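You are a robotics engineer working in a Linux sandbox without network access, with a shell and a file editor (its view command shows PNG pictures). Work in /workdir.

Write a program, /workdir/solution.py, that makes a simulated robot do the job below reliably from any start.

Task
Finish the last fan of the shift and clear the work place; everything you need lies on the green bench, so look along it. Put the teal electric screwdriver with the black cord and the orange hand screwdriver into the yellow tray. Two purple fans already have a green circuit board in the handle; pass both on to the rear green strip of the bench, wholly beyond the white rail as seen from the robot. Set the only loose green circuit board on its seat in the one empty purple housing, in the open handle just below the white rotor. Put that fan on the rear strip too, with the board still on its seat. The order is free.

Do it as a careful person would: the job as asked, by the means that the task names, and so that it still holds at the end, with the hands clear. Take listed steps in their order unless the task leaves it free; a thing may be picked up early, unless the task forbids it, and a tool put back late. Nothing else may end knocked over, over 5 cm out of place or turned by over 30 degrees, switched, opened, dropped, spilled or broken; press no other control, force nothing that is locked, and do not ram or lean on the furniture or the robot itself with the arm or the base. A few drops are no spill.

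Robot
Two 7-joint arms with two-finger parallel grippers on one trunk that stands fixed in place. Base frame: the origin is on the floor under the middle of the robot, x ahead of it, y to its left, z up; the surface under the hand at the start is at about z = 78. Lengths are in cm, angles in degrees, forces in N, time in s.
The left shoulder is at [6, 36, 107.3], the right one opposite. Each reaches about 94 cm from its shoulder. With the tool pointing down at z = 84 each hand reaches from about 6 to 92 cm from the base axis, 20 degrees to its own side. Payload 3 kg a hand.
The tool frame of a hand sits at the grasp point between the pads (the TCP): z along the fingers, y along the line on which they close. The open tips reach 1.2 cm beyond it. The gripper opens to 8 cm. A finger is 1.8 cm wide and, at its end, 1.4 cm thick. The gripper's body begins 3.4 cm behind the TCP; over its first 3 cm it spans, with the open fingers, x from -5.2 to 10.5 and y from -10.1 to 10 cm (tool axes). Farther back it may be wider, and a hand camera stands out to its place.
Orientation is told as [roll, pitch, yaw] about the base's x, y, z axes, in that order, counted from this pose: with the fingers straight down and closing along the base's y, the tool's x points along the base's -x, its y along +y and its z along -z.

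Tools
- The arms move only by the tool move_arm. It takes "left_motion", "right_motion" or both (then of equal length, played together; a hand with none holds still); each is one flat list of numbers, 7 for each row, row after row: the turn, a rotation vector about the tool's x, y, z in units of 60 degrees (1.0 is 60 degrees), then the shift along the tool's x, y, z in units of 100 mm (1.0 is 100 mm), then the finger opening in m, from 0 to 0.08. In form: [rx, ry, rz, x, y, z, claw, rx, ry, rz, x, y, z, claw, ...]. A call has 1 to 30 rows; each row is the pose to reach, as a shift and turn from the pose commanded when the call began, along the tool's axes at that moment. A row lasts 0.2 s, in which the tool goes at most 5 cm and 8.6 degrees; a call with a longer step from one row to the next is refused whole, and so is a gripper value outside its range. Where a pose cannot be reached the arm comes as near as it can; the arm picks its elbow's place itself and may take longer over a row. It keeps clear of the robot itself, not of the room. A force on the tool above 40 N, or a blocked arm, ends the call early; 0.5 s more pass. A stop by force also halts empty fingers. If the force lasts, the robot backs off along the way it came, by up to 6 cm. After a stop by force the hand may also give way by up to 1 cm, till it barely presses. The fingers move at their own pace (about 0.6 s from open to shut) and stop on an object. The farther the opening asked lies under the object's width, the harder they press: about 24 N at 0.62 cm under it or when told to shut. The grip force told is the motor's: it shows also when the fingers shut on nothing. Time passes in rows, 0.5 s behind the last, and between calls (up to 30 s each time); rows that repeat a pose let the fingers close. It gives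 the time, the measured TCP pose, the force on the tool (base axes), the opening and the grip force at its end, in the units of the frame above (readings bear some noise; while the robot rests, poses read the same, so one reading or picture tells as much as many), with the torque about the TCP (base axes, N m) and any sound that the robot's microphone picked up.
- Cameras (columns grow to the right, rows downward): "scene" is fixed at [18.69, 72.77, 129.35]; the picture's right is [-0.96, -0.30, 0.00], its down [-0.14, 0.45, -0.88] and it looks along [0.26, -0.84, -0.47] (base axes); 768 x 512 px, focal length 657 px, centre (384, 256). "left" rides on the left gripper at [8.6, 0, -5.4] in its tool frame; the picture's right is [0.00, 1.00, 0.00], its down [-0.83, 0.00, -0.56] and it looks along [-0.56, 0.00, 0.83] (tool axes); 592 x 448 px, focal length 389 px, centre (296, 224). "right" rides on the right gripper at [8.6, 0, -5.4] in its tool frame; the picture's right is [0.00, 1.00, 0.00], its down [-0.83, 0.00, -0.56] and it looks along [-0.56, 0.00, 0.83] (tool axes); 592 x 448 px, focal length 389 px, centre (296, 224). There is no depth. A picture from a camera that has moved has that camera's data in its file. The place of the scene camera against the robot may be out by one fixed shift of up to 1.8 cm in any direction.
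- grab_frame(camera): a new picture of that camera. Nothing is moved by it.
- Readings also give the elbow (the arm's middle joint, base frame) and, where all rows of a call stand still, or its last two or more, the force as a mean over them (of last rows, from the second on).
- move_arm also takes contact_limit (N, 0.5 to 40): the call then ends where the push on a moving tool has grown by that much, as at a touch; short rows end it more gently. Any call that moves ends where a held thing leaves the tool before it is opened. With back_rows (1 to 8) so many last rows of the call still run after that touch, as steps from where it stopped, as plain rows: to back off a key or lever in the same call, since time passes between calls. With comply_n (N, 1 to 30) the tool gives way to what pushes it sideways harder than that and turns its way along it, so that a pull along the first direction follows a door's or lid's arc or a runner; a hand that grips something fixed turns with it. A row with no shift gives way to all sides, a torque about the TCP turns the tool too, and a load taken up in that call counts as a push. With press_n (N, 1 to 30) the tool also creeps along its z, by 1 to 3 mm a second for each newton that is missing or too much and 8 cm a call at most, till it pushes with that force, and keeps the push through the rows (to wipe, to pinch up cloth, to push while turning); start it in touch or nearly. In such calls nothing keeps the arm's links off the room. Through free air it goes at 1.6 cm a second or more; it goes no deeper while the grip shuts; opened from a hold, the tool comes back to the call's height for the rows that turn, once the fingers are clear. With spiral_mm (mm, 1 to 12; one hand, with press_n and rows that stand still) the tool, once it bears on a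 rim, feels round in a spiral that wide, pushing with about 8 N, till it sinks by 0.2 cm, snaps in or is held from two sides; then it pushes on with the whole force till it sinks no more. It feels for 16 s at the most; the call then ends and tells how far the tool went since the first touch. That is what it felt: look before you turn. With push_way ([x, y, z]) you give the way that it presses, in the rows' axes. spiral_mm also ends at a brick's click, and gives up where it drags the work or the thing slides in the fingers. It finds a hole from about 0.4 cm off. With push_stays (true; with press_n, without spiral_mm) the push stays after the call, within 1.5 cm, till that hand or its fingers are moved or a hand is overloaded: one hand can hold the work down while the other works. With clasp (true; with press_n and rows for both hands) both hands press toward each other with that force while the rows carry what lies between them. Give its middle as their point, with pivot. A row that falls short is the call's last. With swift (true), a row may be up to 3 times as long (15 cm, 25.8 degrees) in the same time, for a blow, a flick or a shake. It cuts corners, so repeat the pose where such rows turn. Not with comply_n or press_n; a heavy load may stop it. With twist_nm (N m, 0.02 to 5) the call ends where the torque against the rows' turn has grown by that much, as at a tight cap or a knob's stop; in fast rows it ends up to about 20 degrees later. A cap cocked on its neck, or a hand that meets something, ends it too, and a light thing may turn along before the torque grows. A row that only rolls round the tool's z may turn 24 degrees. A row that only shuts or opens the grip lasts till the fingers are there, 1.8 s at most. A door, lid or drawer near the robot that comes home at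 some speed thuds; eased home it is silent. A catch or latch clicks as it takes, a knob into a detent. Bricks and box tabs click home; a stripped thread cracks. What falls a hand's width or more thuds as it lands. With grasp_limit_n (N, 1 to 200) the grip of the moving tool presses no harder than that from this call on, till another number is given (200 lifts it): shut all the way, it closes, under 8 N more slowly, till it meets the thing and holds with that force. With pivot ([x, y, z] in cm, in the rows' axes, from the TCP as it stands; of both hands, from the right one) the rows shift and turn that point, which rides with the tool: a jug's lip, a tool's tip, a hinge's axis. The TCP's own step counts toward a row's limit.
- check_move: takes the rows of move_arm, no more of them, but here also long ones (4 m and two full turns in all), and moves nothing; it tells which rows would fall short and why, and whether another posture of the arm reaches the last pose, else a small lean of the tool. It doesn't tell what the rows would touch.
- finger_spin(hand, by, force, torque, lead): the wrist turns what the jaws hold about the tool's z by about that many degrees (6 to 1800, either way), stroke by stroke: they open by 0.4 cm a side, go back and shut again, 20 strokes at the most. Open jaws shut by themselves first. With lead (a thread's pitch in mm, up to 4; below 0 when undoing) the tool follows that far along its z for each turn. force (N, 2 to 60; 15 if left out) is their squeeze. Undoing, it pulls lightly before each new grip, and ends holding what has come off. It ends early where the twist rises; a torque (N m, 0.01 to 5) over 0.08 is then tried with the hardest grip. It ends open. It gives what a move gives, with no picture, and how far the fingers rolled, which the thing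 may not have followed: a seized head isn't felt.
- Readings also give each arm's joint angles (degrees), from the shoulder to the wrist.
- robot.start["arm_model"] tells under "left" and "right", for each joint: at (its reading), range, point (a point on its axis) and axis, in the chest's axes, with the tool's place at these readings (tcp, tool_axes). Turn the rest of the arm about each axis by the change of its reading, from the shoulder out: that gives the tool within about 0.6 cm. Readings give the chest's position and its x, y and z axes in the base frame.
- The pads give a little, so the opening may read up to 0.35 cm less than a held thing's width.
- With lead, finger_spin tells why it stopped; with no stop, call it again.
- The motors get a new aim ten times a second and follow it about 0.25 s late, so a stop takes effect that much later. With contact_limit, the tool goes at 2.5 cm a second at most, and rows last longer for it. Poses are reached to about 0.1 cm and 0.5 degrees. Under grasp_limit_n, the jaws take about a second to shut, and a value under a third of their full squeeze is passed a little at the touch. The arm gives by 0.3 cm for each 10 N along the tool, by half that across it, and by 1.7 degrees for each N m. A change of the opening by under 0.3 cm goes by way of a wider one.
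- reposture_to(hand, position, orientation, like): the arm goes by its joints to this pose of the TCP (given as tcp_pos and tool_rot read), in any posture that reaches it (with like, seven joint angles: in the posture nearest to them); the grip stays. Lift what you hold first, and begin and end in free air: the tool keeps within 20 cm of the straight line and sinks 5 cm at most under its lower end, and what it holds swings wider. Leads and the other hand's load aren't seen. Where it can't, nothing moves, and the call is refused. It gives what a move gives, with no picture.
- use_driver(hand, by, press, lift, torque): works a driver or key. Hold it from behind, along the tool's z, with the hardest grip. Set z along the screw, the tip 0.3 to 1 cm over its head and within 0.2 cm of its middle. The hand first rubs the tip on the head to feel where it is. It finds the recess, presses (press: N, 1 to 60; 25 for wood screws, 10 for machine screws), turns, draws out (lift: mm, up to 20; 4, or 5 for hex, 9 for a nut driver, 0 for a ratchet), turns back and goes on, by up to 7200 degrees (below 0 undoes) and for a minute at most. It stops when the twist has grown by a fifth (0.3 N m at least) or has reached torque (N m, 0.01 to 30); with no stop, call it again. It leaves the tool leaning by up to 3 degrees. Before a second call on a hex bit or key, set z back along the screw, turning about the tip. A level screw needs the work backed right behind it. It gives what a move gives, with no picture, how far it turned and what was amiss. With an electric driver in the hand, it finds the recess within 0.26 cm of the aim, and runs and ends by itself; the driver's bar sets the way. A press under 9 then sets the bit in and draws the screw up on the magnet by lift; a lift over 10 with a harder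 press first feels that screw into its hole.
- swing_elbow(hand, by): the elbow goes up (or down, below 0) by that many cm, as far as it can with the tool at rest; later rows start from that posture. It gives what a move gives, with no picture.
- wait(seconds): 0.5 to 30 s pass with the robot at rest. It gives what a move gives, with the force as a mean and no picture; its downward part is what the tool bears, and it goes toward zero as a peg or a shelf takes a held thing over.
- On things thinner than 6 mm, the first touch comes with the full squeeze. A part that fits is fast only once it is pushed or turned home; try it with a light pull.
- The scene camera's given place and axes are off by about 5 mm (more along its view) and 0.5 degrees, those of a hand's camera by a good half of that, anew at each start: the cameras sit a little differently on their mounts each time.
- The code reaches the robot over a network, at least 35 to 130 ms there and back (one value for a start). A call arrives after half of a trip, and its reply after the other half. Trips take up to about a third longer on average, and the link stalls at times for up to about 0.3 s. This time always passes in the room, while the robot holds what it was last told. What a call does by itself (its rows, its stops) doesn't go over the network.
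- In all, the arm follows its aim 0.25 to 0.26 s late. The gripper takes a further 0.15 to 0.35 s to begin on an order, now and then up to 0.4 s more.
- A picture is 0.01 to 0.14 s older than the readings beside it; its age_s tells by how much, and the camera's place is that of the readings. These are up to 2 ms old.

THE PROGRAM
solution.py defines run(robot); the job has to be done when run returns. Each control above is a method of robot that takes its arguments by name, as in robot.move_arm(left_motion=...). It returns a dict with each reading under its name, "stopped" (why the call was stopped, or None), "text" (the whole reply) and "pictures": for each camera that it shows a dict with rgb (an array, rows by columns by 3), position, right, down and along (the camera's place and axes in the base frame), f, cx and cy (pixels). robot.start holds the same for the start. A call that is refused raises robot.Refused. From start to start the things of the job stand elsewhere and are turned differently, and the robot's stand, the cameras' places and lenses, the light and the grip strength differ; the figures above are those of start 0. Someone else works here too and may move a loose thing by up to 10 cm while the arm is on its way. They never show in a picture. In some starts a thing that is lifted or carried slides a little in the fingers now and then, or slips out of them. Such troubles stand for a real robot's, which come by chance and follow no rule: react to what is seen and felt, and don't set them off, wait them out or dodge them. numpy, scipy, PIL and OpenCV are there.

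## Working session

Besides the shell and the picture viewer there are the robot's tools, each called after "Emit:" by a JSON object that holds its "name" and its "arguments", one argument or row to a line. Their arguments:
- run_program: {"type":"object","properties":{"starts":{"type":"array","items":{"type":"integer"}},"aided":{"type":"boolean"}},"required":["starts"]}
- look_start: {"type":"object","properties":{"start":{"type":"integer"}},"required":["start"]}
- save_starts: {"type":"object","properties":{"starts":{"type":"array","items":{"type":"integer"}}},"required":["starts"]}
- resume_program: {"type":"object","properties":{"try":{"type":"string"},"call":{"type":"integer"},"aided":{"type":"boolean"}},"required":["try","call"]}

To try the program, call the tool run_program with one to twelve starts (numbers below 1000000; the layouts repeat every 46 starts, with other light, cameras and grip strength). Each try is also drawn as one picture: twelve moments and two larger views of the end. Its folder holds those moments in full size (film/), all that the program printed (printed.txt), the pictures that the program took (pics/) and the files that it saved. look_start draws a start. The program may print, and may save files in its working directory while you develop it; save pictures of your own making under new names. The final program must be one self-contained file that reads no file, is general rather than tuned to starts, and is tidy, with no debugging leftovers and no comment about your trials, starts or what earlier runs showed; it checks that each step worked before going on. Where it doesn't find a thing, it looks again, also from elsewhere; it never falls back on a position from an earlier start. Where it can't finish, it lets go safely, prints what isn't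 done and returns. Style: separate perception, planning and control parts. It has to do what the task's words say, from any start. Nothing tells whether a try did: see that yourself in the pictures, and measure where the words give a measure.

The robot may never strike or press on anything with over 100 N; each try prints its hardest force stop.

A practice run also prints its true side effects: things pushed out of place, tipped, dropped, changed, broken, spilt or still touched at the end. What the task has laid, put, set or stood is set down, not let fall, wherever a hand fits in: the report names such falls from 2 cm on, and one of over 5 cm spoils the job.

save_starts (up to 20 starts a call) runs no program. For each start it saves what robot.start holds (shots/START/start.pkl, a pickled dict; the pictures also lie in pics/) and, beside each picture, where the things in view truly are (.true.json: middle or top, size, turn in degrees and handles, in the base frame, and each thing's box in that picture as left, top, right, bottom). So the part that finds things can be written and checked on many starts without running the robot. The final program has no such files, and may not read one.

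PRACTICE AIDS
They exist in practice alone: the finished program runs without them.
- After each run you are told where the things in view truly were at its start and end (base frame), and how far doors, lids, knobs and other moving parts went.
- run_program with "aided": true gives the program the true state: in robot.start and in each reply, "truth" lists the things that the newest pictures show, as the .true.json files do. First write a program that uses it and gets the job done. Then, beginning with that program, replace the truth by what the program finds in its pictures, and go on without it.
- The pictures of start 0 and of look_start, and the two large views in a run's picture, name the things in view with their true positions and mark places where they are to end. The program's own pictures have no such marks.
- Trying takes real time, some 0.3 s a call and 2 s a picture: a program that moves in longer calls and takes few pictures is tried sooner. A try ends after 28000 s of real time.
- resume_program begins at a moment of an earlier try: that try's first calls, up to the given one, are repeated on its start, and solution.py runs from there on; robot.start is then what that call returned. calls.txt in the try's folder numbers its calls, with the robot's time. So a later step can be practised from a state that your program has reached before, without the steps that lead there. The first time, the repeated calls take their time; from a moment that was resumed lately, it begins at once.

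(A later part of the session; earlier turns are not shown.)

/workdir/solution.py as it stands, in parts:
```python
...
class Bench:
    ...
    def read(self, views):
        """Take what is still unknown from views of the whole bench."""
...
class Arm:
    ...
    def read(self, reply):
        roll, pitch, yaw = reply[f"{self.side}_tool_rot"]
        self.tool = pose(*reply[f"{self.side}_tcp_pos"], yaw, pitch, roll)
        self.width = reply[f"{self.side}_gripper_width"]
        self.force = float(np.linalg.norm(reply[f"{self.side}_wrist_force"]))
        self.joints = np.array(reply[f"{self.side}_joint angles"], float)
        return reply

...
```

Emit:
{"name": "run_program", "arguments": {
  "starts": [322,323,324,325,326,327,328,329,330,331,44,45]
}}

```text
start 322: the program ran to its end; ended at 876 s after 506 calls; force stops 0; side effects: none; picture: runs/057_start322/film.png
truly, at the start (base frame, cm): electric screwdriver middle [29.7, -26.0, 79.9], turned 7.0 degrees; yellow tray middle [50.8, -39.7, 80.0], turned -91.0 degrees; hand screwdriver middle [47.1, 21.3, 79.5], turned -76.0 degrees; right finished fan housing middle [63.0, 18.7, 81.3], turned -93.0 degrees; rear bench strip top [84.0, 1.0, 78.0], turned -90.0 degrees; left finished fan housing middle [63.0, 28.0, 81.3], turned -96.0 degrees; circuit board middle [56.3, -17.8, 78.4], turned -155.0 degrees; current fan board seat top [37.2, -0.2, 80.8], turned 56.0 degrees; current fan housing middle [36.5, -0.1, 80.5], turned 56.0 degrees; display lead middle [61.3, 18.0, 82.4]; motor lead middle [62.2, 20.5, 82.6]; wide display plug middle [58.3, 18.7, 81.6], turned 57.0 degrees; fitted circuit board middle [62.3, 18.5, 82.1], turned -93.0 degrees; narrow motor plug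 middle [60.6, 21.5, 81.5], turned -93.0 degrees; display lead middle [62.0, 26.2, 82.6]; right finished fan rotor middle [67.8, 18.5, 82.8], turned to -0.0 degrees (shut 0.0, open 360.0)
truly, at the end (base frame, cm): electric screwdriver middle [52.5, -38.3, 80.1], turned 64.0 degrees; yellow tray middle [50.8, -39.7, 80.0], turned -91.0 degrees; hand screwdriver middle [47.7, -44.5, 79.8], turned -17.0 degrees; right finished fan housing middle [81.5, 17.9, 80.5], turned -90.0 degrees; rear bench strip top [84.0, 1.0, 78.0], turned -90.0 degrees; left finished fan housing middle [81.7, 30.1, 80.5], turned -90.0 degrees; circuit board middle [79.5, -8.5, 81.2], turned 31.0 degrees; current fan board seat top [79.5, -8.4, 80.8], turned 30.0 degrees; current fan housing middle [78.9, -8.0, 80.5], turned 30.0 degrees; voltage knob middle [40.8, 64.7, 84.9], turned to 0.0 degrees (shut 0.0, open 240.0); tester switch middle [34.7, 64.7, 83.9], turned to -0.0 degrees (shut 0.0, open 24.0); screwdriver plug middle [57.6, -71.0, 86.5], turned -90.0 degrees; screwdriver cord middle [46.8, -58.6, 79.4]; motor tester middle [40.5, 70.5, 81.0], turned -90.0 degrees; start lever middle [49.0, -39.3, 80.1], turned to -0.0 degrees (shut 0.0, open 8.0); tester cord middle [54.3, 75.3, 79.0]
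truly, parts that move: right finished fan rotor turns from 0 (shut) to 360 (open) degrees: -0 at the start, -0.3 to -0 on the way, -0.3 at the end; voltage knob turns from 0 (shut) to 240 (open) degrees: 0 at the start, 0 to 0 on the way, 0 at the end; tester switch turns from 0 (shut) to 24 (open) degrees: -0 at the start, -0 to -0 on the way, -0 at the end; current fan rotor turns from 0 (shut) to 360 (open) degrees: -0 at the start, -0 to 1.8 on the way, 0.5 at the end; left finished fan rotor turns from 0 (shut) to 360 (open) degrees: -0 at the start, -0 to 0.1 on the way, 0.1 at the end; start lever turns from 0 (shut) to 8 (open) degrees: -0 at the start, -0 to -0 on the way, -0 at the end; direction switch slides from 0 (shut) to 14 (open) mm: 0 at the start, 0 to 0 on the way, 0 at the end; screwdriver bit turns from 0 (shut) to 360 (open) degrees: -0 at the start, -0 to -0 on the way, -0 at the end
board onto its seat: the held thing left the fingers
All done.

start 323: the program ran to its end; ended at 1105 s after 481 calls; force stops 0; side effects: none; picture: runs/057_start323/film.png
truly, at the start (base frame, cm): electric screwdriver middle [29.7, -26.0, 79.9], turned 7.0 degrees; yellow tray middle [50.8, -39.7, 80.0], turned -91.0 degrees; hand screwdriver middle [28.2, 21.5, 79.5], turned -91.0 degrees; right finished fan housing middle [63.0, 18.7, 81.3], turned -93.0 degrees; rear bench strip top [84.0, 1.0, 78.0], turned -90.0 degrees; left finished fan housing middle [63.0, 28.0, 81.3], turned -96.0 degrees; circuit board middle [43.3, 8.2, 78.4], turned -77.0 degrees; current fan board seat top [42.7, -0.5, 80.8], turned 83.0 degrees; current fan housing middle [42.0, -0.8, 80.5], turned 83.0 degrees; narrow motor plug middle [58.4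, 28.6, 81.6], turned 4.0 degrees; motor lead middle [61.5, 28.7, 82.4]; display lead middle [62.0, 26.2, 82.6]; wide display plug middle [60.3, 25.6, 81.5], turned -96.0 degrees; fitted circuit board middle [62.3, 27.7, 82.1], turned -96.0 degrees; motor lead middle [62.2, 20.5, 82.6]; wide display plug middle [58.3, 18.7, 81.6], turned 57.0 degrees
truly, at the end (base frame, cm): electric screwdriver middle [52.3, -39.5, 80.1], turned 69.0 degrees; yellow tray middle [50.7, -40.4, 80.0], turned -89.0 degrees; hand screwdriver middle [48.1, -45.7, 79.7], turned -14.0 degrees; right finished fan housing middle [81.5, 17.9, 80.5], turned -90.0 degrees; rear bench strip top [84.0, 1.0, 78.0], turned -90.0 degrees; left finished fan housing middle [81.5, 30.0, 80.5], turned -90.0 degrees; circuit board middle [79.2, -15.2, 81.2], turned 150.0 degrees; current fan board seat top [79.1, -15.2, 80.8], turned 150.0 degrees; current fan housing middle [79.0, -15.9, 80.5], turned 150.0 degrees; screwdriver plug middle [57.6, -71.0, 86.5], turned -90.0 degrees; screwdriver cord middle [43.2, -55.3, 79.6]; start lever middle [48.8, -40.7, 80.1], turned to -0.0 degrees (shut 0.0, open 8.0); torque ring middle [43.3, -35.6, 80.1], turned to 45.0 degrees (shut 0.0, open 180.0); screwdriver bit middle [40.5, -34.5, 80.1], turned to 0.0 degrees (shut 0.0, open 360.0)
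truly, parts that move: voltage knob turns from 0 (shut) to 240 (open) degrees: 0 at the start, 0 to 0 on the way, 0 at the end; tester switch turns from 0 (shut) to 24 (open) degrees: -0 at the start, -0 to -0 on the way, -0 at the end; current fan rotor turns from 0 (shut) to 360 (open) degrees: 0 at the start, -1.3 to 1.3 on the way, 1.3 at the end; left finished fan rotor turns from 0 (shut) to 360 (open) degrees: -0 at the start, -0 to 0.1 on the way, 0.1 at the end; right finished fan rotor turns from 0 (shut) to 360 (open) degrees: -0 at the start, -0 to 0.1 on the way, 0.1 at the end; start lever turns from 0 (shut) to 8 (open) degrees: -0 at the start, -0 to -0 on the way, -0 at the end; direction switch slides from 0 (shut) to 14 (open) mm: 0 at the start, 0 to 0 on the way, 0 at the end; screwdriver bit turns from 0 (shut) to 360 (open) degrees: -0 at the start, -0 to -0 on the way, 0 at the end
first finished fan onto the rear strip: the fan is no longer where it was
board onto its seat: the fan is no longer where it was
board onto its seat: the views of the fan do not agree
board onto its seat: the views of the fan do not agree
board onto its seat: the views of the fan do not agree
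board onto its seat: the views of the fan do not agree
board onto its seat: the views of the fan do not agree
last fan onto the rear strip: its board is not seated
hand screwdriver into the tray: the hand screwdriver is no longer where it was
hand screwdriver into the tray: the held thing left the fingers
All done.

start 324: the program ran to its end; ended at 719 s after 353 calls; force stops 0; side effects: none; picture: runs/057_start324/film.png
truly, at the start (base frame, cm): electric screwdriver middle [34.7, -26.0, 79.9], turned 7.0 degrees; yellow tray middle [54.6, -41.8, 80.0], turned -10.0 degrees; hand screwdriver middle [55.1, 30.9, 79.5], turned 89.0 degrees; right finished fan housing middle [68.0, 18.7, 81.3], turned -93.0 degrees; rear bench strip top [89.0, 1.0, 78.0], turned -90.0 degrees; left finished fan housing middle [68.0, 28.0, 81.3], turned -96.0 degrees; circuit board middle [60.7, -1.1, 78.4], turned -145.0 degrees; current fan board seat top [47.3, 3.2, 80.8], turned 132.0 degrees; current fan housing middle [47.0, 2.5, 80.5], turned 132.0 degrees; screw tray middle [48.2, -14.9, 79.5], turned -100.0 degrees; narrow motor plug middle [63.4, 28.6, 81.6], turned 4.0 degrees; motor lead middle [66.5, 28.7, 82.4]; display lead middle [67.0, 26.2, 82.6]; fitted circuit board middle [67.3, 27.7, 82.1], turned -96.0 degrees; wide display plug middle [65.3, 25.6, 81.5], turned -96.0 degrees; motor lead middle [67.2, 20.5, 82.6]
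truly, at the end (base frame, cm): electric screwdriver middle [53.1, -43.8, 80.6], turned 17.0 degrees; yellow tray middle [54.6, -41.9, 80.0], turned -9.0 degrees; hand screwdriver middle [60.2, -40.4, 79.8], turned -83.0 degrees; right finished fan housing middle [86.4, 17.9, 80.5], turned -90.0 degrees; rear bench strip top [89.0, 1.0, 78.0], turned -90.0 degrees; left finished fan housing middle [86.3, 32.0, 80.5], turned -90.0 degrees; circuit board middle [82.8, -13.5, 81.2], turned -151.0 degrees; current fan board seat top [82.8, -13.5, 80.8], turned -151.0 degrees; current fan housing middle [83.4, -14.0, 80.5], turned -151.0 degrees; screwdriver cord middle [43.9, -65.1, 79.2]; screwdriver plug middle [62.6, -71.0, 86.5], turned -90.0 degrees; start lever middle [50.0, -41.9, 80.4], turned to -0.0 degrees (shut 0.0, open 8.0); direction switch middle [56.6, -45.1, 80.8], slid to -0.0 (shut 0.0, open 1.4); torque ring middle [50.7, -34.4, 79.8], turned to 45.0 degrees (shut 0.0, open 180.0); screwdriver bit middle [49.8, -31.5, 79.5], turned to -0.0 degrees (shut 0.0, open 360.0)
truly, parts that move: voltage knob turns from 0 (shut) to 240 (open) degrees: 0 at the start, 0 to 0 on the way, 0 at the end; tester switch turns from 0 (shut) to 24 (open) degrees: -0 at the start, -0 to -0 on the way, -0 at the end; current fan rotor turns from 0 (shut) to 360 (open) degrees: 0 at the start, 0 to 2 on the way, 1.8 at the end; direction switch slides from 0 (shut) to 14 (open) mm: 0 at the start, 0 to 0 on the way, -0 at the end; start lever turns from 0 (shut) to 8 (open) degrees: -0 at the start, -0 to -0 on the way, -0 at the end; screwdriver bit turns from 0 (shut) to 360 (open) degrees: -0 at the start, -0 to -0 on the way, -0 at the end; torque ring turns from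 0 (shut) to 180 (open) degrees: 45 at the start, 45 to 45 on the way, 45 at the end; right finished fan rotor turns from 0 (shut) to 360 (open) degrees: -0 at the start, -0.1 to -0 on the way, -0.1 at the end
All done.

start 325: the program ran to its end; ended at 675 s after 306 calls; force stops 0; side effects: none; picture: runs/057_start325/film.png
truly, at the start (base frame, cm): electric screwdriver middle [29.7, -26.0, 79.9], turned 7.0 degrees; yellow tray middle [51.9, -40.0, 80.0], turned 171.0 degrees; hand screwdriver middle [42.9, 17.9, 79.5], turned -84.0 degrees; right finished fan housing middle [63.0, 18.7, 81.3], turned -93.0 degrees; rear bench strip top [84.0, 1.0, 78.0], turned -90.0 degrees; left finished fan housing middle [63.0, 28.0, 81.3], turned -96.0 degrees; circuit board middle [53.5, 0.7, 78.4], turned 171.0 degrees; current fan board seat top [34.1, 1.1, 80.8], turned -91.0 degrees; current fan housing middle [34.8, 1.4, 80.5], turned -91.0 degrees; wide display plug middle [58.3, 18.7, 81.6], turned 57.0 degrees; display lead middle [61.3, 18.0, 82.4]; motor lead middle [62.2, 20.5, 82.6]; narrow motor plug middle [60.6, 21.5, 81.5], turned -93.0 degrees; display lead middle [62.0, 26.2, 82.6]; fitted circuit board middle [62.3, 18.5, 82.1], turned -93.0 degrees; narrow motor plug middle [58.4, 28.6, 81.6], turned 4.0 degrees
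truly, at the end (base frame, cm): electric screwdriver middle [50.7, -41.6, 80.6], turned 15.0 degrees; yellow tray middle [51.9, -40.0, 80.0], turned 171.0 degrees; hand screwdriver middle [57.6, -38.2, 79.8], turned -83.0 degrees; right finished fan housing middle [81.5, 18.1, 80.5], turned -90.0 degrees; rear bench strip top [84.0, 1.0, 78.0], turned -90.0 degrees; left finished fan housing middle [81.4, 32.1, 80.5], turned -90.0 degrees; circuit board middle [80.7, -0.6, 81.2], turned -61.0 degrees; current fan board seat top [80.7, -0.7, 80.8], turned -60.0 degrees; current fan housing middle [81.1, -0.1, 80.5], turned -60.0 degrees; screwdriver plug middle [57.6, -71.0, 86.5], turned -90.0 degrees; screwdriver cord middle [38.9, -63.3, 79.2]; direction switch middle [54.1, -43.0, 80.8], slid to 0.0 (shut 0.0, open 1.4); start lever middle [47.6, -39.6, 80.4], turned to -0.0 degrees (shut 0.0, open 8.0); torque ring middle [48.5, -32.1, 79.8], turned to 45.0 degrees (shut 0.0, open 180.0); screwdriver bit middle [47.7, -29.3, 79.5], turned to 0.0 degrees (shut 0.0, open 360.0)
truly, parts that move: voltage knob turns from 0 (shut) to 240 (open) degrees: 0 at the start, 0 to 0 on the way, 0 at the end; tester switch turns from 0 (shut) to 24 (open) degrees: -0 at the start, -0 to -0 on the way, -0 at the end; current fan rotor turns from 0 (shut) to 360 (open) degrees: 0 at the start, -2.4 to 0 on the way, -2.1 at the end; left finished fan rotor turns from 0 (shut) to 360 (open) degrees: -0 at the start, -0 to -0 on the way, 0 at the end; right finished fan rotor turns from 0 (shut) to 360 (open) degrees: -0 at the start, -0 to 0.3 on the way, 0.3 at the end; start lever turns from 0 (shut) to 8 (open) degrees: -0 at the start, -0 to -0 on the way, -0 at the end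; direction switch slides from 0 (shut) to 14 (open) mm: 0 at the start, 0 to 0 on the way, 0 at the end; screwdriver bit turns from 0 (shut) to 360 (open) degrees: -0 at the start, -0 to -0 on the way, 0 at the end
All done.

start 326: the program ran to its end; ended at 709 s after 341 calls; force stops 0; side effects: none; picture: runs/057_start326/film.png
truly, at the start (base frame, cm): electric screwdriver middle [34.8, -15.9, 79.9], turned 7.0 degrees; yellow tray middle [55.8, -29.6, 80.0], turned -91.0 degrees; hand screwdriver middle [43.9, 32.3, 79.5], turned -174.0 degrees; right finished fan housing middle [68.0, 28.7, 81.3], turned -93.0 degrees; rear bench strip top [89.0, 11.0, 78.0], turned -90.0 degrees; left finished fan housing middle [68.0, 38.0, 81.3], turned -96.0 degrees; circuit board middle [61.8, 8.0, 78.4], turned 147.0 degrees; current fan board seat top [45.9, 13.9, 80.8], turned -68.0 degrees; current fan housing middle [46.4, 14.4, 80.5], turned -68.0 degrees; screw tray middle [48.2, -4.9, 79.5], turned -100.0 degrees; wide display plug middle [63.3, 28.7, 81.6], turned 57.0 degrees; narrow motor plug middle [63.4, 38.6, 81.6], turned 4.0 degrees; display lead middle [67.0, 36.3, 82.6]; motor lead middle [67.2, 30.5, 82.6]; display lead middle [66.3, 28.0, 82.4]; wide display plug middle [65.3, 35.7, 81.5], turned -96.0 degrees
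truly, at the end (base frame, cm): electric screwdriver middle [57.0, -28.5, 80.1], turned 65.0 degrees; yellow tray middle [55.8, -29.6, 80.0], turned -91.0 degrees; hand screwdriver middle [53.0, -34.6, 79.8], turned -16.0 degrees; right finished fan housing middle [86.2, 28.1, 80.5], turned -90.0 degrees; rear bench strip top [89.0, 11.0, 78.0], turned -90.0 degrees; left finished fan housing middle [85.8, 42.1, 80.5], turned -90.0 degrees; circuit board middle [85.1, 13.4, 81.2], turned -60.0 degrees; current fan board seat top [85.1, 13.4, 80.8], turned -60.0 degrees; current fan housing middle [85.5, 14.0, 80.5], turned -60.0 degrees; voltage knob middle [45.8, 74.7, 84.9], turned to 0.0 degrees (shut 0.0, open 240.0); screwdriver plug middle [62.6, -61.0, 86.5], turned -90.0 degrees; tester switch middle [39.7, 74.7, 83.9], turned to -0.0 degrees (shut 0.0, open 24.0); screwdriver cord middle [54.9, -53.4, 79.4]; motor tester middle [45.5, 80.5, 81.0], turned -90.0 degrees; start lever middle [53.5, -29.5, 80.1], turned to -0.0 degrees (shut 0.0, open 8.0)
truly, parts that move: voltage knob turns from 0 (shut) to 240 (open) degrees: 0 at the start, 0 to 0 on the way, 0 at the end; current fan rotor turns from 0 (shut) to 360 (open) degrees: 0 at the start, -0.5 to 0.5 on the way, -0.2 at the end; screwdriver bit turns from 0 (shut) to 360 (open) degrees: -0 at the start, -0 to -0 on the way, -0 at the end; right finished fan rotor turns from 0 (shut) to 360 (open) degrees: -0 at the start, -0.1 to -0 on the way, -0.1 at the end; tester switch turns from 0 (shut) to 24 (open) degrees: -0 at the start, -0 to -0 on the way, -0 at the end; direction switch slides from 0 (shut) to 14 (open) mm: 0 at the start, 0 to 0 on the way, 0 at the end; start lever turns from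 0 (shut) to 8 (open) degrees: -0 at the start, -0 to -0 on the way, -0 at the end; torque ring turns from 0 (shut) to 180 (open) degrees: 45 at the start, 45 to 45 on the way, 45 at the end
board onto its seat: the held thing left the fingers
hand screwdriver into the tray: the held thing left the fingers
All done.

start 327: the program ran to its end; ended at 703 s after 338 calls; force stops 0; side effects: none; picture: runs/057_start327/film.png
truly, at the start (base frame, cm): electric screwdriver middle [34.7, -21.0, 79.9], turned 7.0 degrees; yellow tray middle [58.8, -36.6, 80.1], turned 176.0 degrees; hand screwdriver middle [43.4, 21.9, 79.5], turned -8.0 degrees; right finished fan housing middle [68.0, 23.7, 81.3], turned -93.0 degrees; rear bench strip top [89.0, 6.0, 78.0], turned -90.0 degrees; left finished fan housing middle [68.0, 33.0, 81.3], turned -96.0 degrees; circuit board middle [60.0, -7.8, 78.4], turned -173.0 degrees; current fan board seat top [48.8, 7.6, 80.8], turned -135.0 degrees; current fan housing middle [49.5, 7.4, 80.5], turned -135.0 degrees; narrow motor plug middle [63.4, 33.6, 81.6], turned 4.0 degrees; wide display plug middle [63.3, 23.7, 81.6], turned 57.0 degrees; display lead middle [67.0, 31.2, 82.6]; wide display plug middle [65.3, 30.6, 81.5], turned -96.0 degrees; motor lead middle [66.5, 33.7, 82.4]; narrow motor plug middle [65.6, 26.5, 81.5], turned -93.0 degrees; motor lead middle [67.2, 25.5, 82.6]
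truly, at the end (base frame, cm): electric screwdriver middle [57.6, -38.8, 80.6], turned 22.0 degrees; yellow tray middle [58.9, -36.6, 80.0], turned 176.0 degrees; hand screwdriver middle [64.3, -34.7, 79.8], turned -79.0 degrees; right finished fan housing middle [86.5, 23.9, 80.5], turned -90.0 degrees; left finished fan housing middle [86.4, 35.9, 80.5], turned -91.0 degrees; circuit board middle [83.3, 8.3, 81.2], turned -150.0 degrees; current fan board seat top [83.2, 8.4, 80.8], turned -150.0 degrees; current fan housing middle [83.8, 8.0, 80.5], turned -150.0 degrees; voltage knob middle [45.8, 69.7, 84.9], turned to 0.0 degrees (shut 0.0, open 240.0); tester switch middle [39.7, 69.7, 83.9], turned to -0.0 degrees (shut 0.0, open 24.0); screwdriver plug middle [62.6, -66.0, 86.5], turned -90.0 degrees; screwdriver cord middle [49.3, -62.4, 79.2]; motor tester middle [45.5, 75.5, 81.0], turned -90.0 degrees; start lever middle [54.4, -37.2, 80.4], turned to -0.0 degrees (shut 0.0, open 8.0); direction switch middle [61.2, -39.8, 80.8], slid to 0.0 (shut 0.0, open 1.4); tester cord middle [59.3, 80.3, 79.0]
truly, parts that move: voltage knob turns from 0 (shut) to 240 (open) degrees: 0 at the start, 0 to 0 on the way, 0 at the end; tester switch turns from 0 (shut) to 24 (open) degrees: -0 at the start, -0 to -0 on the way, -0 at the end; current fan rotor turns from 0 (shut) to 360 (open) degrees: 0 at the start, -0.2 to 1.9 on the way, 1.6 at the end; screwdriver bit turns from 0 (shut) to 360 (open) degrees: -0 at the start, -0 to -0 on the way, -0 at the end; torque ring turns from 0 (shut) to 180 (open) degrees: 45 at the start, 44.9 to 45 on the way, 44.9 at the end; right finished fan rotor turns from 0 (shut) to 360 (open) degrees: -0 at the start, -0.1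 to -0 on the way, -0.1 at the end; direction switch slides from 0 (shut) to 14 (open) mm: 0 at the start, 0 to 0.2 on the way, 0 at the end; start lever turns from 0 (shut) to 8 (open) degrees: -0 at the start, -0 to -0 on the way, -0 at the end
hand screwdriver into the tray: the held thing left the fingers
hand screwdriver into the tray: the held thing left the fingers
All done.

start 328: the program ran to its end; ended at 792 s after 378 calls; force stops 0; side effects: none; picture: runs/057_start328/film.png
truly, at the start (base frame, cm): electric screwdriver middle [29.8, -25.9, 79.9], turned 7.0 degrees; yellow tray middle [50.8, -39.6, 80.0], turned -91.0 degrees; hand screwdriver middle [47.3, 36.3, 79.5], turned -88.0 degrees; right finished fan housing middle [63.0, 18.7, 81.3], turned -93.0 degrees; rear bench strip top [84.0, 1.0, 78.0], turned -90.0 degrees; left finished fan housing middle [63.0, 28.0, 81.3], turned -96.0 degrees; circuit board middle [46.7, 10.2, 78.4], turned -77.0 degrees; current fan board seat top [37.8, 10.4, 80.8], turned -170.0 degrees; current fan housing middle [38.2, 9.8, 80.5], turned -170.0 degrees; narrow motor plug middle [58.4, 28.6, 81.6], turned 4.0 degrees; display lead middle [62.0, 26.3, 82.6]; motor lead middle [61.4, 28.7, 82.4]; wide display plug middle [60.3, 25.7, 81.5], turned -96.0 degrees; wide display plug middle [58.3, 18.7, 81.6], turned 57.0 degrees; motor lead middle [62.2, 20.5, 82.6]; fitted circuit board middle [62.3, 27.8, 82.1], turned -96.0 degrees
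truly, at the end (base frame, cm): electric screwdriver middle [52.6, -38.4, 80.1], turned 65.0 degrees; yellow tray middle [51.1, -40.1, 80.0], turned -90.0 degrees; hand screwdriver middle [48.3, -45.2, 79.7], turned -16.0 degrees; right finished fan housing middle [81.6, 18.0, 80.5], turned -90.0 degrees; rear bench strip top [84.0, 1.0, 78.0], turned -90.0 degrees; left finished fan housing middle [81.4, 29.9, 80.5], turned -91.0 degrees; circuit board middle [78.2, 4.4, 81.2], turned -150.0 degrees; current fan board seat top [78.2, 4.4, 80.8], turned -150.0 degrees; current fan housing middle [78.8, 4.0, 80.5], turned -150.0 degrees; voltage knob middle [40.8, 64.7, 84.9], turned to 0.0 degrees (shut 0.0, open 240.0); tester switch middle [34.7, 64.7, 83.9], turned to -0.0 degrees (shut 0.0, open 24.0); screwdriver plug middle [57.6, -71.0, 86.5], turned -90.0 degrees; screwdriver cord middle [43.0, -54.7, 79.7]; motor tester middle [40.5, 70.5, 81.0], turned -90.0 degrees; start lever middle [49.1, -39.5, 80.1], turned to -0.0 degrees (shut 0.0, open 8.0); torque ring middle [44.0, -33.9, 80.1], turned to 45.8 degrees (shut 0.0, open 180.0)
truly, parts that move: voltage knob turns from 0 (shut) to 240 (open) degrees: 0 at the start, 0 to 0 on the way, 0 at the end; tester switch turns from 0 (shut) to 24 (open) degrees: -0 at the start, -0 to -0 on the way, -0 at the end; current fan rotor turns from 0 (shut) to 360 (open) degrees: 0 at the start, -0.1 to 1.8 on the way, 1.5 at the end; left finished fan rotor turns from 0 (shut) to 360 (open) degrees: -0 at the start, -0 to 0.2 on the way, 0.2 at the end; right finished fan rotor turns from 0 (shut) to 360 (open) degrees: -0 at the start, -0.2 to -0 on the way, -0.2 at the end; direction switch slides from 0 (shut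) to 14 (open) mm: 0 at the start, 0 to 0 on the way, 0 at the end; start lever turns from 0 (shut) to 8 (open) degrees: -0 at the start, -0 to -0 on the way, -0 at the end; screwdriver bit turns from 0 (shut) to 360 (open) degrees: -0 at the start, -0 to -0 on the way, -0 at the end
hand screwdriver into the tray: the hand screwdriver is no longer where it was
All done.

start 329: the program ran to its end; ended at 963 s after 472 calls; force stops 0; side effects: none; picture: runs/057_start329/film.png
truly, at the start (base frame, cm): electric screwdriver middle [34.7, -21.0, 79.9], turned 7.0 degrees; yellow tray middle [55.8, -34.7, 80.0], turned -91.0 degrees; hand screwdriver middle [51.9, 35.0, 79.5], turned 96.0 degrees; right finished fan housing middle [68.0, 23.7, 81.3], turned -93.0 degrees; rear bench strip top [89.0, 6.0, 78.0], turned -90.0 degrees; left finished fan housing middle [68.0, 33.0, 81.3], turned -96.0 degrees; circuit board middle [61.9, -12.7, 78.4], turned 79.0 degrees; current fan board seat top [47.0, 11.4, 80.8], turned -124.0 degrees; current fan housing middle [47.8, 11.3, 80.5], turned -124.0 degrees; narrow motor plug middle [63.4, 33.6, 81.6], turned 4.0 degrees; motor lead middle [66.5, 33.7, 82.4]; display lead middle [67.0, 31.2, 82.6]; wide display plug middle [65.3, 30.6, 81.5], turned -96.0 degrees; fitted circuit board middle [67.3, 32.7, 82.1], turned -96.0 degrees; wide display plug middle [63.3, 23.7, 81.6], turned 57.0 degrees; narrow motor plug middle [65.6, 26.5, 81.5], turned -93.0 degrees
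truly, at the end (base frame, cm): electric screwdriver middle [57.3, -33.4, 80.1], turned 65.0 degrees; yellow tray middle [55.8, -34.7, 80.0], turned -91.0 degrees; hand screwdriver middle [52.6, -39.9, 79.7], turned -17.0 degrees; right finished fan housing middle [86.2, 24.1, 80.5], turned -90.0 degrees; rear bench strip top [89.0, 6.0, 78.0], turned -90.0 degrees; left finished fan housing middle [86.1, 36.1, 80.5], turned -90.0 degrees; circuit board middle [85.2, 10.2, 81.2], turned -119.0 degrees; current fan board seat top [85.2, 10.2, 80.8], turned -119.0 degrees; current fan housing middle [85.9, 10.1, 80.5], turned -119.0 degrees; voltage knob middle [45.8, 69.7, 84.9], turned to 0.0 degrees (shut 0.0, open 240.0); tester switch middle [39.7, 69.7, 83.9], turned to -0.0 degrees (shut 0.0, open 24.0); screwdriver plug middle [62.6, -66.0, 86.5], turned -90.0 degrees; screwdriver cord middle [55.1, -58.4, 79.4]; motor tester middle [45.5, 75.5, 81.0], turned -90.0 degrees; start lever middle [53.7, -34.4, 80.1], turned to -0.0 degrees (shut 0.0, open 8.0); torque ring middle [48.6, -28.9, 80.1], turned to 45.0 degrees (shut 0.0, open 180.0)
truly, parts that move: voltage knob turns from 0 (shut) to 240 (open) degrees: 0 at the start, 0 to 0 on the way, 0 at the end; tester switch turns from 0 (shut) to 24 (open) degrees: -0 at the start, -0 to -0 on the way, -0 at the end; current fan rotor turns from 0 (shut) to 360 (open) degrees: -0 at the start, -0.1 to 3.4 on the way, 1.2 at the end; screwdriver bit turns from 0 (shut) to 360 (open) degrees: -0 at the start, -0 to -0 on the way, 0 at the end; right finished fan rotor turns from 0 (shut) to 360 (open) degrees: -0 at the start, -0 to 0.2 on the way, 0.2 at the end; direction switch slides from 0 (shut) to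 14 (open) mm: 0 at the start, 0 to 0 on the way, 0 at the end; torque ring turns from 0 (shut) to 180 (open) degrees: 45 at the start, 45 to 45 on the way, 45 at the end; start lever turns from 0 (shut) to 8 (open) degrees: -0 at the start, -0 to -0 on the way, -0 at the end
board onto its seat: the held thing left the fingers
board onto its seat: the held thing left the fingers
board onto its seat: the fingers met 0.0 cm instead of 0.9 cm
hand screwdriver into the tray: the held thing left the fingers
All done.

start 330: the program ran to its end; ended at 580 s after 275 calls; force stops 0; side effects: none; picture: runs/057_start330/film.png
truly, at the start (base frame, cm): electric screwdriver middle [34.7, -16.0, 79.9], turned 7.0 degrees; yellow tray middle [55.8, -29.7, 80.0], turned -91.0 degrees; hand screwdriver middle [45.1, 31.7, 79.5], turned 3.0 degrees; right finished fan housing middle [68.0, 28.7, 81.3], turned -93.0 degrees; rear bench strip top [89.0, 11.0, 78.0], turned -90.0 degrees; left finished fan housing middle [68.0, 38.0, 81.3], turned -96.0 degrees; circuit board middle [61.9, 14.2, 78.4], turned 77.0 degrees; current fan board seat top [38.5, 11.1, 80.8], turned -35.0 degrees; current fan housing middle [38.6, 11.8, 80.5], turned -35.0 degrees; current fan rotor middle [41.4, 15.8, 82.0], turned to 0.0 degrees (shut 0.0, open 360.0); screw tray middle [48.2, -4.9, 79.5], turned -100.0 degrees; wide display plug middle [63.3, 28.7, 81.6], turned 57.0 degrees; motor lead middle [36.6, 11.4, 81.6]; display lead middle [38.5, 10.0, 81.6]; narrow motor plug middle [63.4, 38.6, 81.6], turned 4.0 degrees; display lead middle [66.3, 28.0, 82.4]
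truly, at the end (base frame, cm): electric screwdriver middle [57.5, -28.6, 80.2], turned 63.0 degrees; yellow tray middle [55.8, -29.7, 80.0], turned -91.0 degrees; hand screwdriver middle [52.9, -34.6, 79.8], turned -15.0 degrees; right finished fan housing middle [86.3, 28.1, 80.5], turned -90.0 degrees; rear bench strip top [89.0, 11.0, 78.0], turned -90.0 degrees; left finished fan housing middle [86.4, 42.0, 80.5], turned -90.0 degrees; circuit board middle [83.7, -8.7, 81.2], turned -30.0 degrees; current fan board seat top [83.7, -8.7, 80.8], turned -30.0 degrees; current fan housing middle [83.8, -7.9, 80.5], turned -30.0 degrees; voltage knob middle [45.8, 74.7, 84.9], turned to 0.0 degrees (shut 0.0, open 240.0); screwdriver plug middle [62.6, -61.0, 86.5], turned -90.0 degrees; screwdriver cord middle [54.9, -53.6, 79.4]; motor tester middle [45.5, 80.5, 81.0], turned -90.0 degrees; start lever middle [53.9, -29.6, 80.1], turned to -0.0 degrees (shut 0.0, open 8.0)
truly, parts that move: current fan rotor turns from 0 (shut) to 360 (open) degrees: 0 at the start, 0 to 1.4 on the way, 1.2 at the end; voltage knob turns from 0 (shut) to 240 (open) degrees: 0 at the start, 0 to 0 on the way, 0 at the end; screwdriver bit turns from 0 (shut) to 360 (open) degrees: -0 at the start, -0 to -0 on the way, -0 at the end; torque ring turns from 0 (shut) to 180 (open) degrees: 45 at the start, 45 to 45 on the way, 45 at the end; right finished fan rotor turns from 0 (shut) to 360 (open) degrees: -0 at the start, -0 to 0.2 on the way, 0.2 at the end; direction switch slides from 0 (shut) to 14 (open) mm: 0 at the start, 0 to 0 on the way, 0 at the end; start lever turns from 0 (shut) to 8 (open) degrees: -0 at the start, -0 to -0 on the way, -0 at the end; left finished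 fan rotor turns from 0 (shut) to 360 (open) degrees: 0.2 at the start, 0.2 to 0.2 on the way, 0.2 at the end
All done.

start 331: the program ran to its end; ended at 730 s after 339 calls; force stops 0; side effects: none; picture: runs/057_start331/film.png
truly, at the start (base frame, cm): electric screwdriver middle [34.7, -16.0, 79.9], turned 7.0 degrees; yellow tray middle [54.7, -33.6, 80.0], turned 173.0 degrees; hand screwdriver middle [40.6, 28.1, 79.5], turned 0.0 degrees; right finished fan housing middle [68.0, 28.7, 81.3], turned -93.0 degrees; rear bench strip top [89.0, 11.0, 78.0], turned -90.0 degrees; left finished fan housing middle [68.0, 38.0, 81.3], turned -96.0 degrees; circuit board middle [59.9, 3.8, 78.4], turned 172.0 degrees; current fan board seat top [39.5, 12.8, 80.8], turned -110.0 degrees; current fan housing middle [40.2, 12.9, 80.5], turned -110.0 degrees; display lead middle [67.0, 36.2, 82.6]; narrow motor plug middle [63.4, 38.6, 81.6], turned 4.0 degrees; motor lead middle [66.5, 38.7, 82.4]; wide display plug middle [65.3, 35.6, 81.5], turned -96.0 degrees; motor lead middle [67.2, 30.5, 82.6]; fitted circuit board middle [67.3, 37.7, 82.1], turned -96.0 degrees; wide display plug middle [63.3, 28.7, 81.6], turned 57.0 degrees
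truly, at the end (base frame, cm): electric screwdriver middle [53.5, -35.7, 80.6], turned 19.0 degrees; yellow tray middle [54.7, -33.6, 80.0], turned 173.0 degrees; hand screwdriver middle [60.2, -31.7, 79.8], turned -82.0 degrees; right finished fan housing middle [86.2, 28.0, 80.5], turned -90.0 degrees; rear bench strip top [89.0, 11.0, 78.0], turned -90.0 degrees; left finished fan housing middle [86.2, 42.1, 80.5], turned -90.0 degrees; circuit board middle [85.1, 12.2, 81.2], turned -120.0 degrees; current fan board seat top [85.1, 12.2, 80.8], turned -120.0 degrees; current fan housing middle [85.8, 12.1, 80.5], turned -120.0 degrees; voltage knob middle [45.8, 74.7, 84.9], turned to 0.0 degrees (shut 0.0, open 240.0); screwdriver plug middle [62.6, -61.0, 86.5], turned -90.0 degrees; screwdriver cord middle [47.6, -58.2, 79.2]; motor tester middle [45.5, 80.5, 81.0], turned -90.0 degrees; direction switch middle [57.0, -36.9, 80.8], slid to 0.0 (shut 0.0, open 1.4); start lever middle [50.3, -33.9, 80.4], turned to -0.0 degrees (shut 0.0, open 8.0)
truly, parts that move: voltage knob turns from 0 (shut) to 240 (open) degrees: 0 at the start, 0 to 0 on the way, 0 at the end; current fan rotor turns from 0 (shut) to 360 (open) degrees: -0 at the start, -0.2 to 2.3 on the way, 2.3 at the end; right finished fan rotor turns from 0 (shut) to 360 (open) degrees: -0 at the start, -0 to 0.2 on the way, 0.2 at the end; direction switch slides from 0 (shut) to 14 (open) mm: 0 at the start, 0 to 0 on the way, 0 at the end; start lever turns from 0 (shut) to 8 (open) degrees: -0 at the start, -0 to -0 on the way, -0 at the end; torque ring turns from 0 (shut) to 180 (open) degrees: 45 at the start, 45 to 45 on the way, 45 at the end; screwdriver bit turns from 0 (shut) to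 360 (open) degrees: -0 at the start, -0 to -0 on the way, -0 at the end; left finished fan rotor turns from 0 (shut) to 360 (open) degrees: -0 at the start, -0 to -0 on the way, -0 at the end
last fan onto the rear strip: the held thing left the fingers
hand screwdriver into the tray: the held thing left the fingers
All done.

start 44: the program ran to its end; ended at 579 s after 273 calls; force stops 0; side effects: none; picture: runs/057_start44/film.png
truly, at the start (base frame, cm): electric screwdriver middle [34.7, -16.0, 79.9], turned 7.0 degrees; yellow tray middle [55.8, -29.7, 80.0], turned -91.0 degrees; hand screwdriver middle [41.1, 29.6, 79.5], turned 127.0 degrees; right finished fan housing middle [68.0, 28.7, 81.3], turned -93.0 degrees; rear bench strip top [89.0, 11.0, 78.0], turned -90.0 degrees; left finished fan housing middle [68.0, 38.0, 81.3], turned -96.0 degrees; circuit board middle [60.3, -10.0, 78.4], turned 126.0 degrees; current fan board seat top [46.7, 14.6, 80.8], turned -93.0 degrees; current fan housing middle [47.4, 14.9, 80.5], turned -93.0 degrees; narrow motor plug middle [63.4, 38.6, 81.6], turned 4.0 degrees; motor lead middle [66.5, 38.7, 82.4]; display lead middle [67.0, 36.2, 82.6]; wide display plug middle [65.3, 35.6, 81.5], turned -96.0 degrees; fitted circuit board middle [67.3, 37.7, 82.1], turned -96.0 degrees; wide display plug middle [63.3, 28.7, 81.6], turned 57.0 degrees; narrow motor plug middle [65.6, 31.5, 81.5], turned -93.0 degrees
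truly, at the end (base frame, cm): electric screwdriver middle [57.2, -28.6, 80.1], turned 64.0 degrees; yellow tray middle [55.8, -29.7, 80.0], turned -91.0 degrees; hand screwdriver middle [53.1, -35.0, 79.8], turned -16.0 degrees; right finished fan housing middle [86.2, 28.1, 80.5], turned -90.0 degrees; circuit board middle [85.8, 13.8, 81.2], turned -90.0 degrees; current fan board seat top [85.8, 13.7, 80.8], turned -90.0 degrees; current fan housing middle [86.4, 14.1, 80.5], turned -90.0 degrees; screwdriver plug middle [62.6, -61.0, 86.5], turned -90.0 degrees; screwdriver cord middle [54.8, -53.5, 79.4]; start lever middle [53.6, -29.6, 80.1], turned to -0.0 degrees (shut 0.0, open 8.0)
truly, parts that move: current fan rotor turns from 0 (shut) to 360 (open) degrees: 0 at the start, 0 to 0.8 on the way, 0.8 at the end; right finished fan rotor turns from 0 (shut) to 360 (open) degrees: -0 at the start, -0.2 to -0 on the way, -0.2 at the end; direction switch slides from 0 (shut) to 14 (open) mm: 0 at the start, 0 to 0 on the way, 0 at the end; start lever turns from 0 (shut) to 8 (open) degrees: -0 at the start, -0 to -0 on the way, -0 at the end; torque ring turns from 0 (shut) to 180 (open) degrees: 45 at the start, 45 to 45 on the way, 45 at the end; screwdriver bit turns from 0 (shut) to 360 (open) degrees: -0 at the start, -0 to -0 on the way, 0 at the end; left finished fan rotor turns from 0 (shut) to 360 (open) degrees: -0.1 at the start, -0.1 to -0.1 on the way, -0.1 at the end
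All done.

start 45: the program ran to its end; ended at 628 s after 281 calls; force stops 0; side effects: none; picture: runs/057_start45/film.png
truly, at the start (base frame, cm): electric screwdriver middle [29.8, -15.9, 79.9], turned 7.0 degrees; yellow tray middle [52.2, -33.5, 80.0], turned 7.0 degrees; hand screwdriver middle [49.2, 48.5, 79.5], turned -98.0 degrees; right finished fan housing middle [63.0, 28.7, 81.3], turned -93.0 degrees; rear bench strip top [84.0, 11.0, 78.0], turned -90.0 degrees; left finished fan housing middle [63.0, 38.0, 81.3], turned -96.0 degrees; circuit board middle [56.7, -2.2, 78.4], turned 20.0 degrees; current fan board seat top [33.4, 7.8, 80.8], turned -74.0 degrees; current fan housing middle [34.0, 8.3, 80.5], turned -74.0 degrees; wide display plug middle [58.3, 28.7, 81.6], turned 57.0 degrees; narrow motor plug middle [58.4, 38.6, 81.6], turned 4.0 degrees; display lead middle [61.3, 28.0, 82.4]; motor lead middle [62.2, 30.5, 82.6]; screw tray middle [43.2, -4.9, 79.5], turned -100.0 degrees; narrow motor plug middle [60.6, 31.5, 81.5], turned -93.0 degrees; display lead middle [62.0, 36.3, 82.6]
truly, at the end (base frame, cm): electric screwdriver middle [51.2, -35.7, 80.6], turned 33.0 degrees; yellow tray middle [52.2, -33.5, 80.0], turned 7.0 degrees; hand screwdriver middle [56.7, -30.1, 79.8], turned -68.0 degrees; right finished fan housing middle [81.2, 28.1, 80.5], turned -90.0 degrees; rear bench strip top [84.0, 11.0, 78.0], turned -90.0 degrees; left finished fan housing middle [81.0, 42.2, 80.5], turned -90.0 degrees; circuit board middle [80.6, 7.6, 81.2], turned -59.0 degrees; current fan board seat top [80.6, 7.5, 80.8], turned -60.0 degrees; current fan housing middle [81.0, 8.1, 80.5], turned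 -60.0 degrees; screwdriver plug middle [57.6, -61.0, 86.5], turned -90.0 degrees; screwdriver cord middle [44.9, -57.5, 79.2]; start lever middle [47.7, -34.7, 80.4], turned to -0.0 degrees (shut 0.0, open 8.0); direction switch middle [55.0, -36.0, 80.8], slid to 0.0 (shut 0.0, open 1.4); torque ring middle [46.3, -27.3, 79.8], turned to 44.8 degrees (shut 0.0, open 180.0)
truly, parts that move: current fan rotor turns from 0 (shut) to 360 (open) degrees: 0 at the start, -0.2 to 2.5 on the way, 2.5 at the end; screwdriver bit turns from 0 (shut) to 360 (open) degrees: -0 at the start, -0 to -0 on the way, 0 at the end; torque ring turns from 0 (shut) to 180 (open) degrees: 45 at the start, 44.8 to 45 on the way, 44.8 at the end; right finished fan rotor turns from 0 (shut) to 360 (open) degrees: -0 at the start, -0 to 0.2 on the way, 0.2 at the end; direction switch slides from 0 (shut) to 14 (open) mm: 0 at the start, 0 to 0 on the way, 0 at the end; start lever turns from 0 (shut) to 8 (open) degrees: -0 at the start, -0 to -0 on the way, -0 at the end; left finished fan rotor turns from 0 (shut) to 360 (open) degrees: -0 at the start, -0 to 0.2 on the way, 0.2 at the end
hand screwdriver into the tray: the hand screwdriver is no longer where it was
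All done.
```

```bash
cd /workdir; cmp solution.py solution_v57.txt && echo same; wc -l solution.py; python -c "import ast;ast.parse(open('solution.py').read());print('ok')"; ls runs | tail -14; ls runs/057_start44; cat runs/057_start44/printed.txt | tail -30
```

```text
same
1929 solution.py
ok
056_start79
056_start87
057_start322
057_start323
057_start324
057_start325
057_start326
057_start327
057_start328
057_start329
057_start330
057_start331
057_start44
057_start45
calls.txt
film
film.png
pics
printed.txt
solution.py
All done.
```

View /workdir/runs/057_start44/film.png

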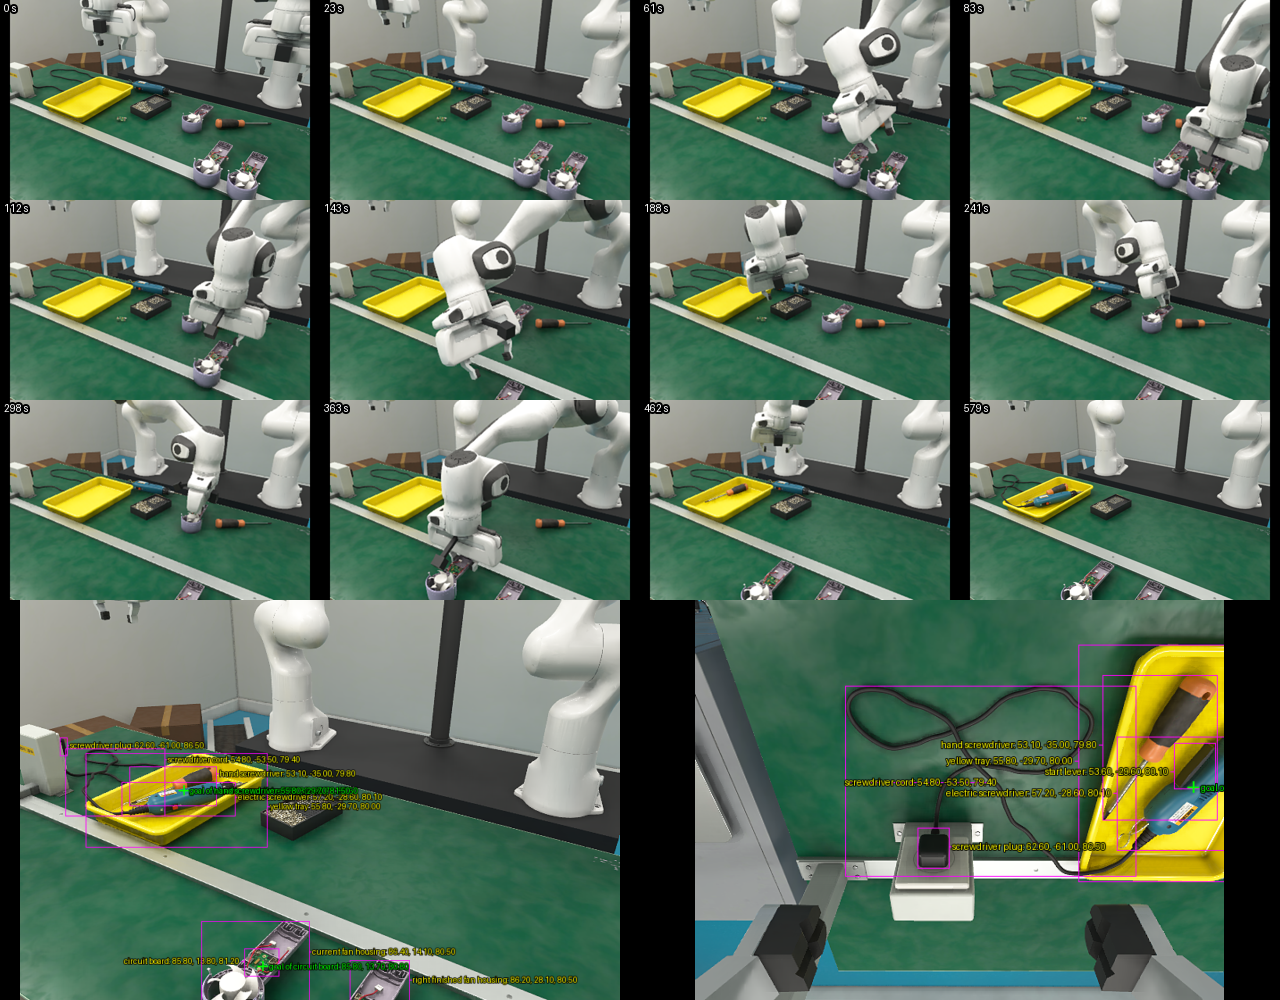

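```bash
cd /workdir; ls runs/057_start44/pics | grep png | tr '\n' ' '; echo; grep -n grab_frame runs/057_start44/calls.txt | cut -c1-90 | head -80; cat sh.py
```

```text
000_left.png 000_right.png 000_scene.png 004_left.png 006_left.png 009_left.png 013_right.png 015_right.png 018_right.png 021_right.png 024_right.png 030_left.png 033_left.png 035_left.png 038_left.png 054_left.png 057_left.png 060_left.png 081_left.png 083_left.png 086_left.png 092_right.png 094_right.png 097_right.png 100_right.png 104_right.png 106_right.png 109_right.png 111_right.png 129_right.png 133_right.png 144_right.png 148_right.png 152_right.png 168_right.png 173_right.png 177_right.png 179_right.png 189_right.png 193_right.png 195_right.png 198_right.png 200_right.png 206_left.png 225_left.png 227_left.png 229_left.png 237_right.png 254_right.png 256_right.png 258_right.png 262_right.png 264_right.png 279_right.png 281_right.png 284_left.png 286_left.png 288_left.png 293_left.png 295_left.png 299_left.png 301_left.png 306_left.png 310_left.png 312_left.png 
3:3 6.2 s grab_frame
5:5 9.3 s grab_frame
7:7 12.0 s grab_frame
10:10 17.3 s grab_frame
12:12 20.2 s grab_frame
14:14 22.8 s grab_frame
16:16 42.4 s grab_frame
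18:18 47.6 s grab_frame
22:22 61.4 s grab_frame
24:24 66.5 s grab_frame
26:26 71.2 s grab_frame
28:28 76.8 s grab_frame
41:41 103.5 s grab_frame
43:43 106.6 s grab_frame
45:45 112.4 s grab_frame
62:62 142.6 s grab_frame
64:64 146.6 s grab_frame
66:66 151.4 s grab_frame
71:71 166.2 s grab_frame
73:73 170.7 s grab_frame
75:75 174.0 s grab_frame
78:78 182.6 s grab_frame
81:81 191.9 s grab_frame
83:83 195.2 s grab_frame
85:85 198.7 s grab_frame
87:87 202.3 s grab_frame
102:102 240.8 s grab_frame
106:106 244.6 s grab_frame
116:116 254.3 s grab_frame
120:120 257.5 s grab_frame
124:124 261.6 s grab_frame
139:139 278.5 s grab_frame
143:143 282.8 s grab_frame
147:147 286.8 s grab_frame
149:149 288.9 s grab_frame
158:158 298.6 s grab_frame
162:162 305.7 s grab_frame
164:164 311.1 s grab_frame
166:166 314.8 s grab_frame
168:168 318.3 s grab_frame
173:173 333.7 s grab_frame
191:191 372.8 s grab_frame
193:193 377.3 s grab_frame
195:195 382.2 s grab_frame
202:202 400.5 s grab_frame
217:217 452.3 s grab_frame
219:219 454.5 s grab_frame
221:221 456.7 s grab_frame
224:224 464.9 s grab_frame
226:226 468.2 s grab_frame
240:240 502.4 s grab_frame
242:242 504.6 s grab_frame
245:245 512.9 s grab_frame
247:247 515.5 s grab_frame
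249:249 518.2 s grab_frame
253:253 530.0 s grab_frame
255:255 531.3 s grab_frame
259:259 542.5 s grab_frame
261:261 547.1 s grab_frame
265:265 558.4 s grab_frame
269:269 569.6 s grab_frame
271:271 571.6 s grab_frame
from dv import *
import sys
# sh.py cols scale crop(x0,x1,y0,y1|-) files...
cols=int(sys.argv[1]); sc=float(sys.argv[2]); c=[0,592,0,448] if sys.argv[3]=='-' else list(map(int,sys.argv[3].split(',')))
ims=[]
for f in sys.argv[4:]:
    im=ld(f)['rgb'] if f.endswith('pkl') else cv2.imread(f)[:,:,::-1]
    im=np.ascontiguousarray(im[c[2]:c[3],c[0]:c[1]]); cv2.putText(im,f.split('_start')[-1][:-4],(3,14),0,.5,(255,255,0),1); ims.append(im)
sheet('v/a.png',ims,cols,sc)
```

```bash
cd /workdir; P=runs/057_start44/pics; python sh.py 3 0.75 - $P/284_left.png $P/286_left.png $P/288_left.png $P/293_left.png $P/295_left.png $P/299_left.png $P/301_left.png $P/306_left.png $P/312_left.png; cmp solution.py runs/057_start44/solution.py && echo "same as run 057"
```

```text
same as run 057
```

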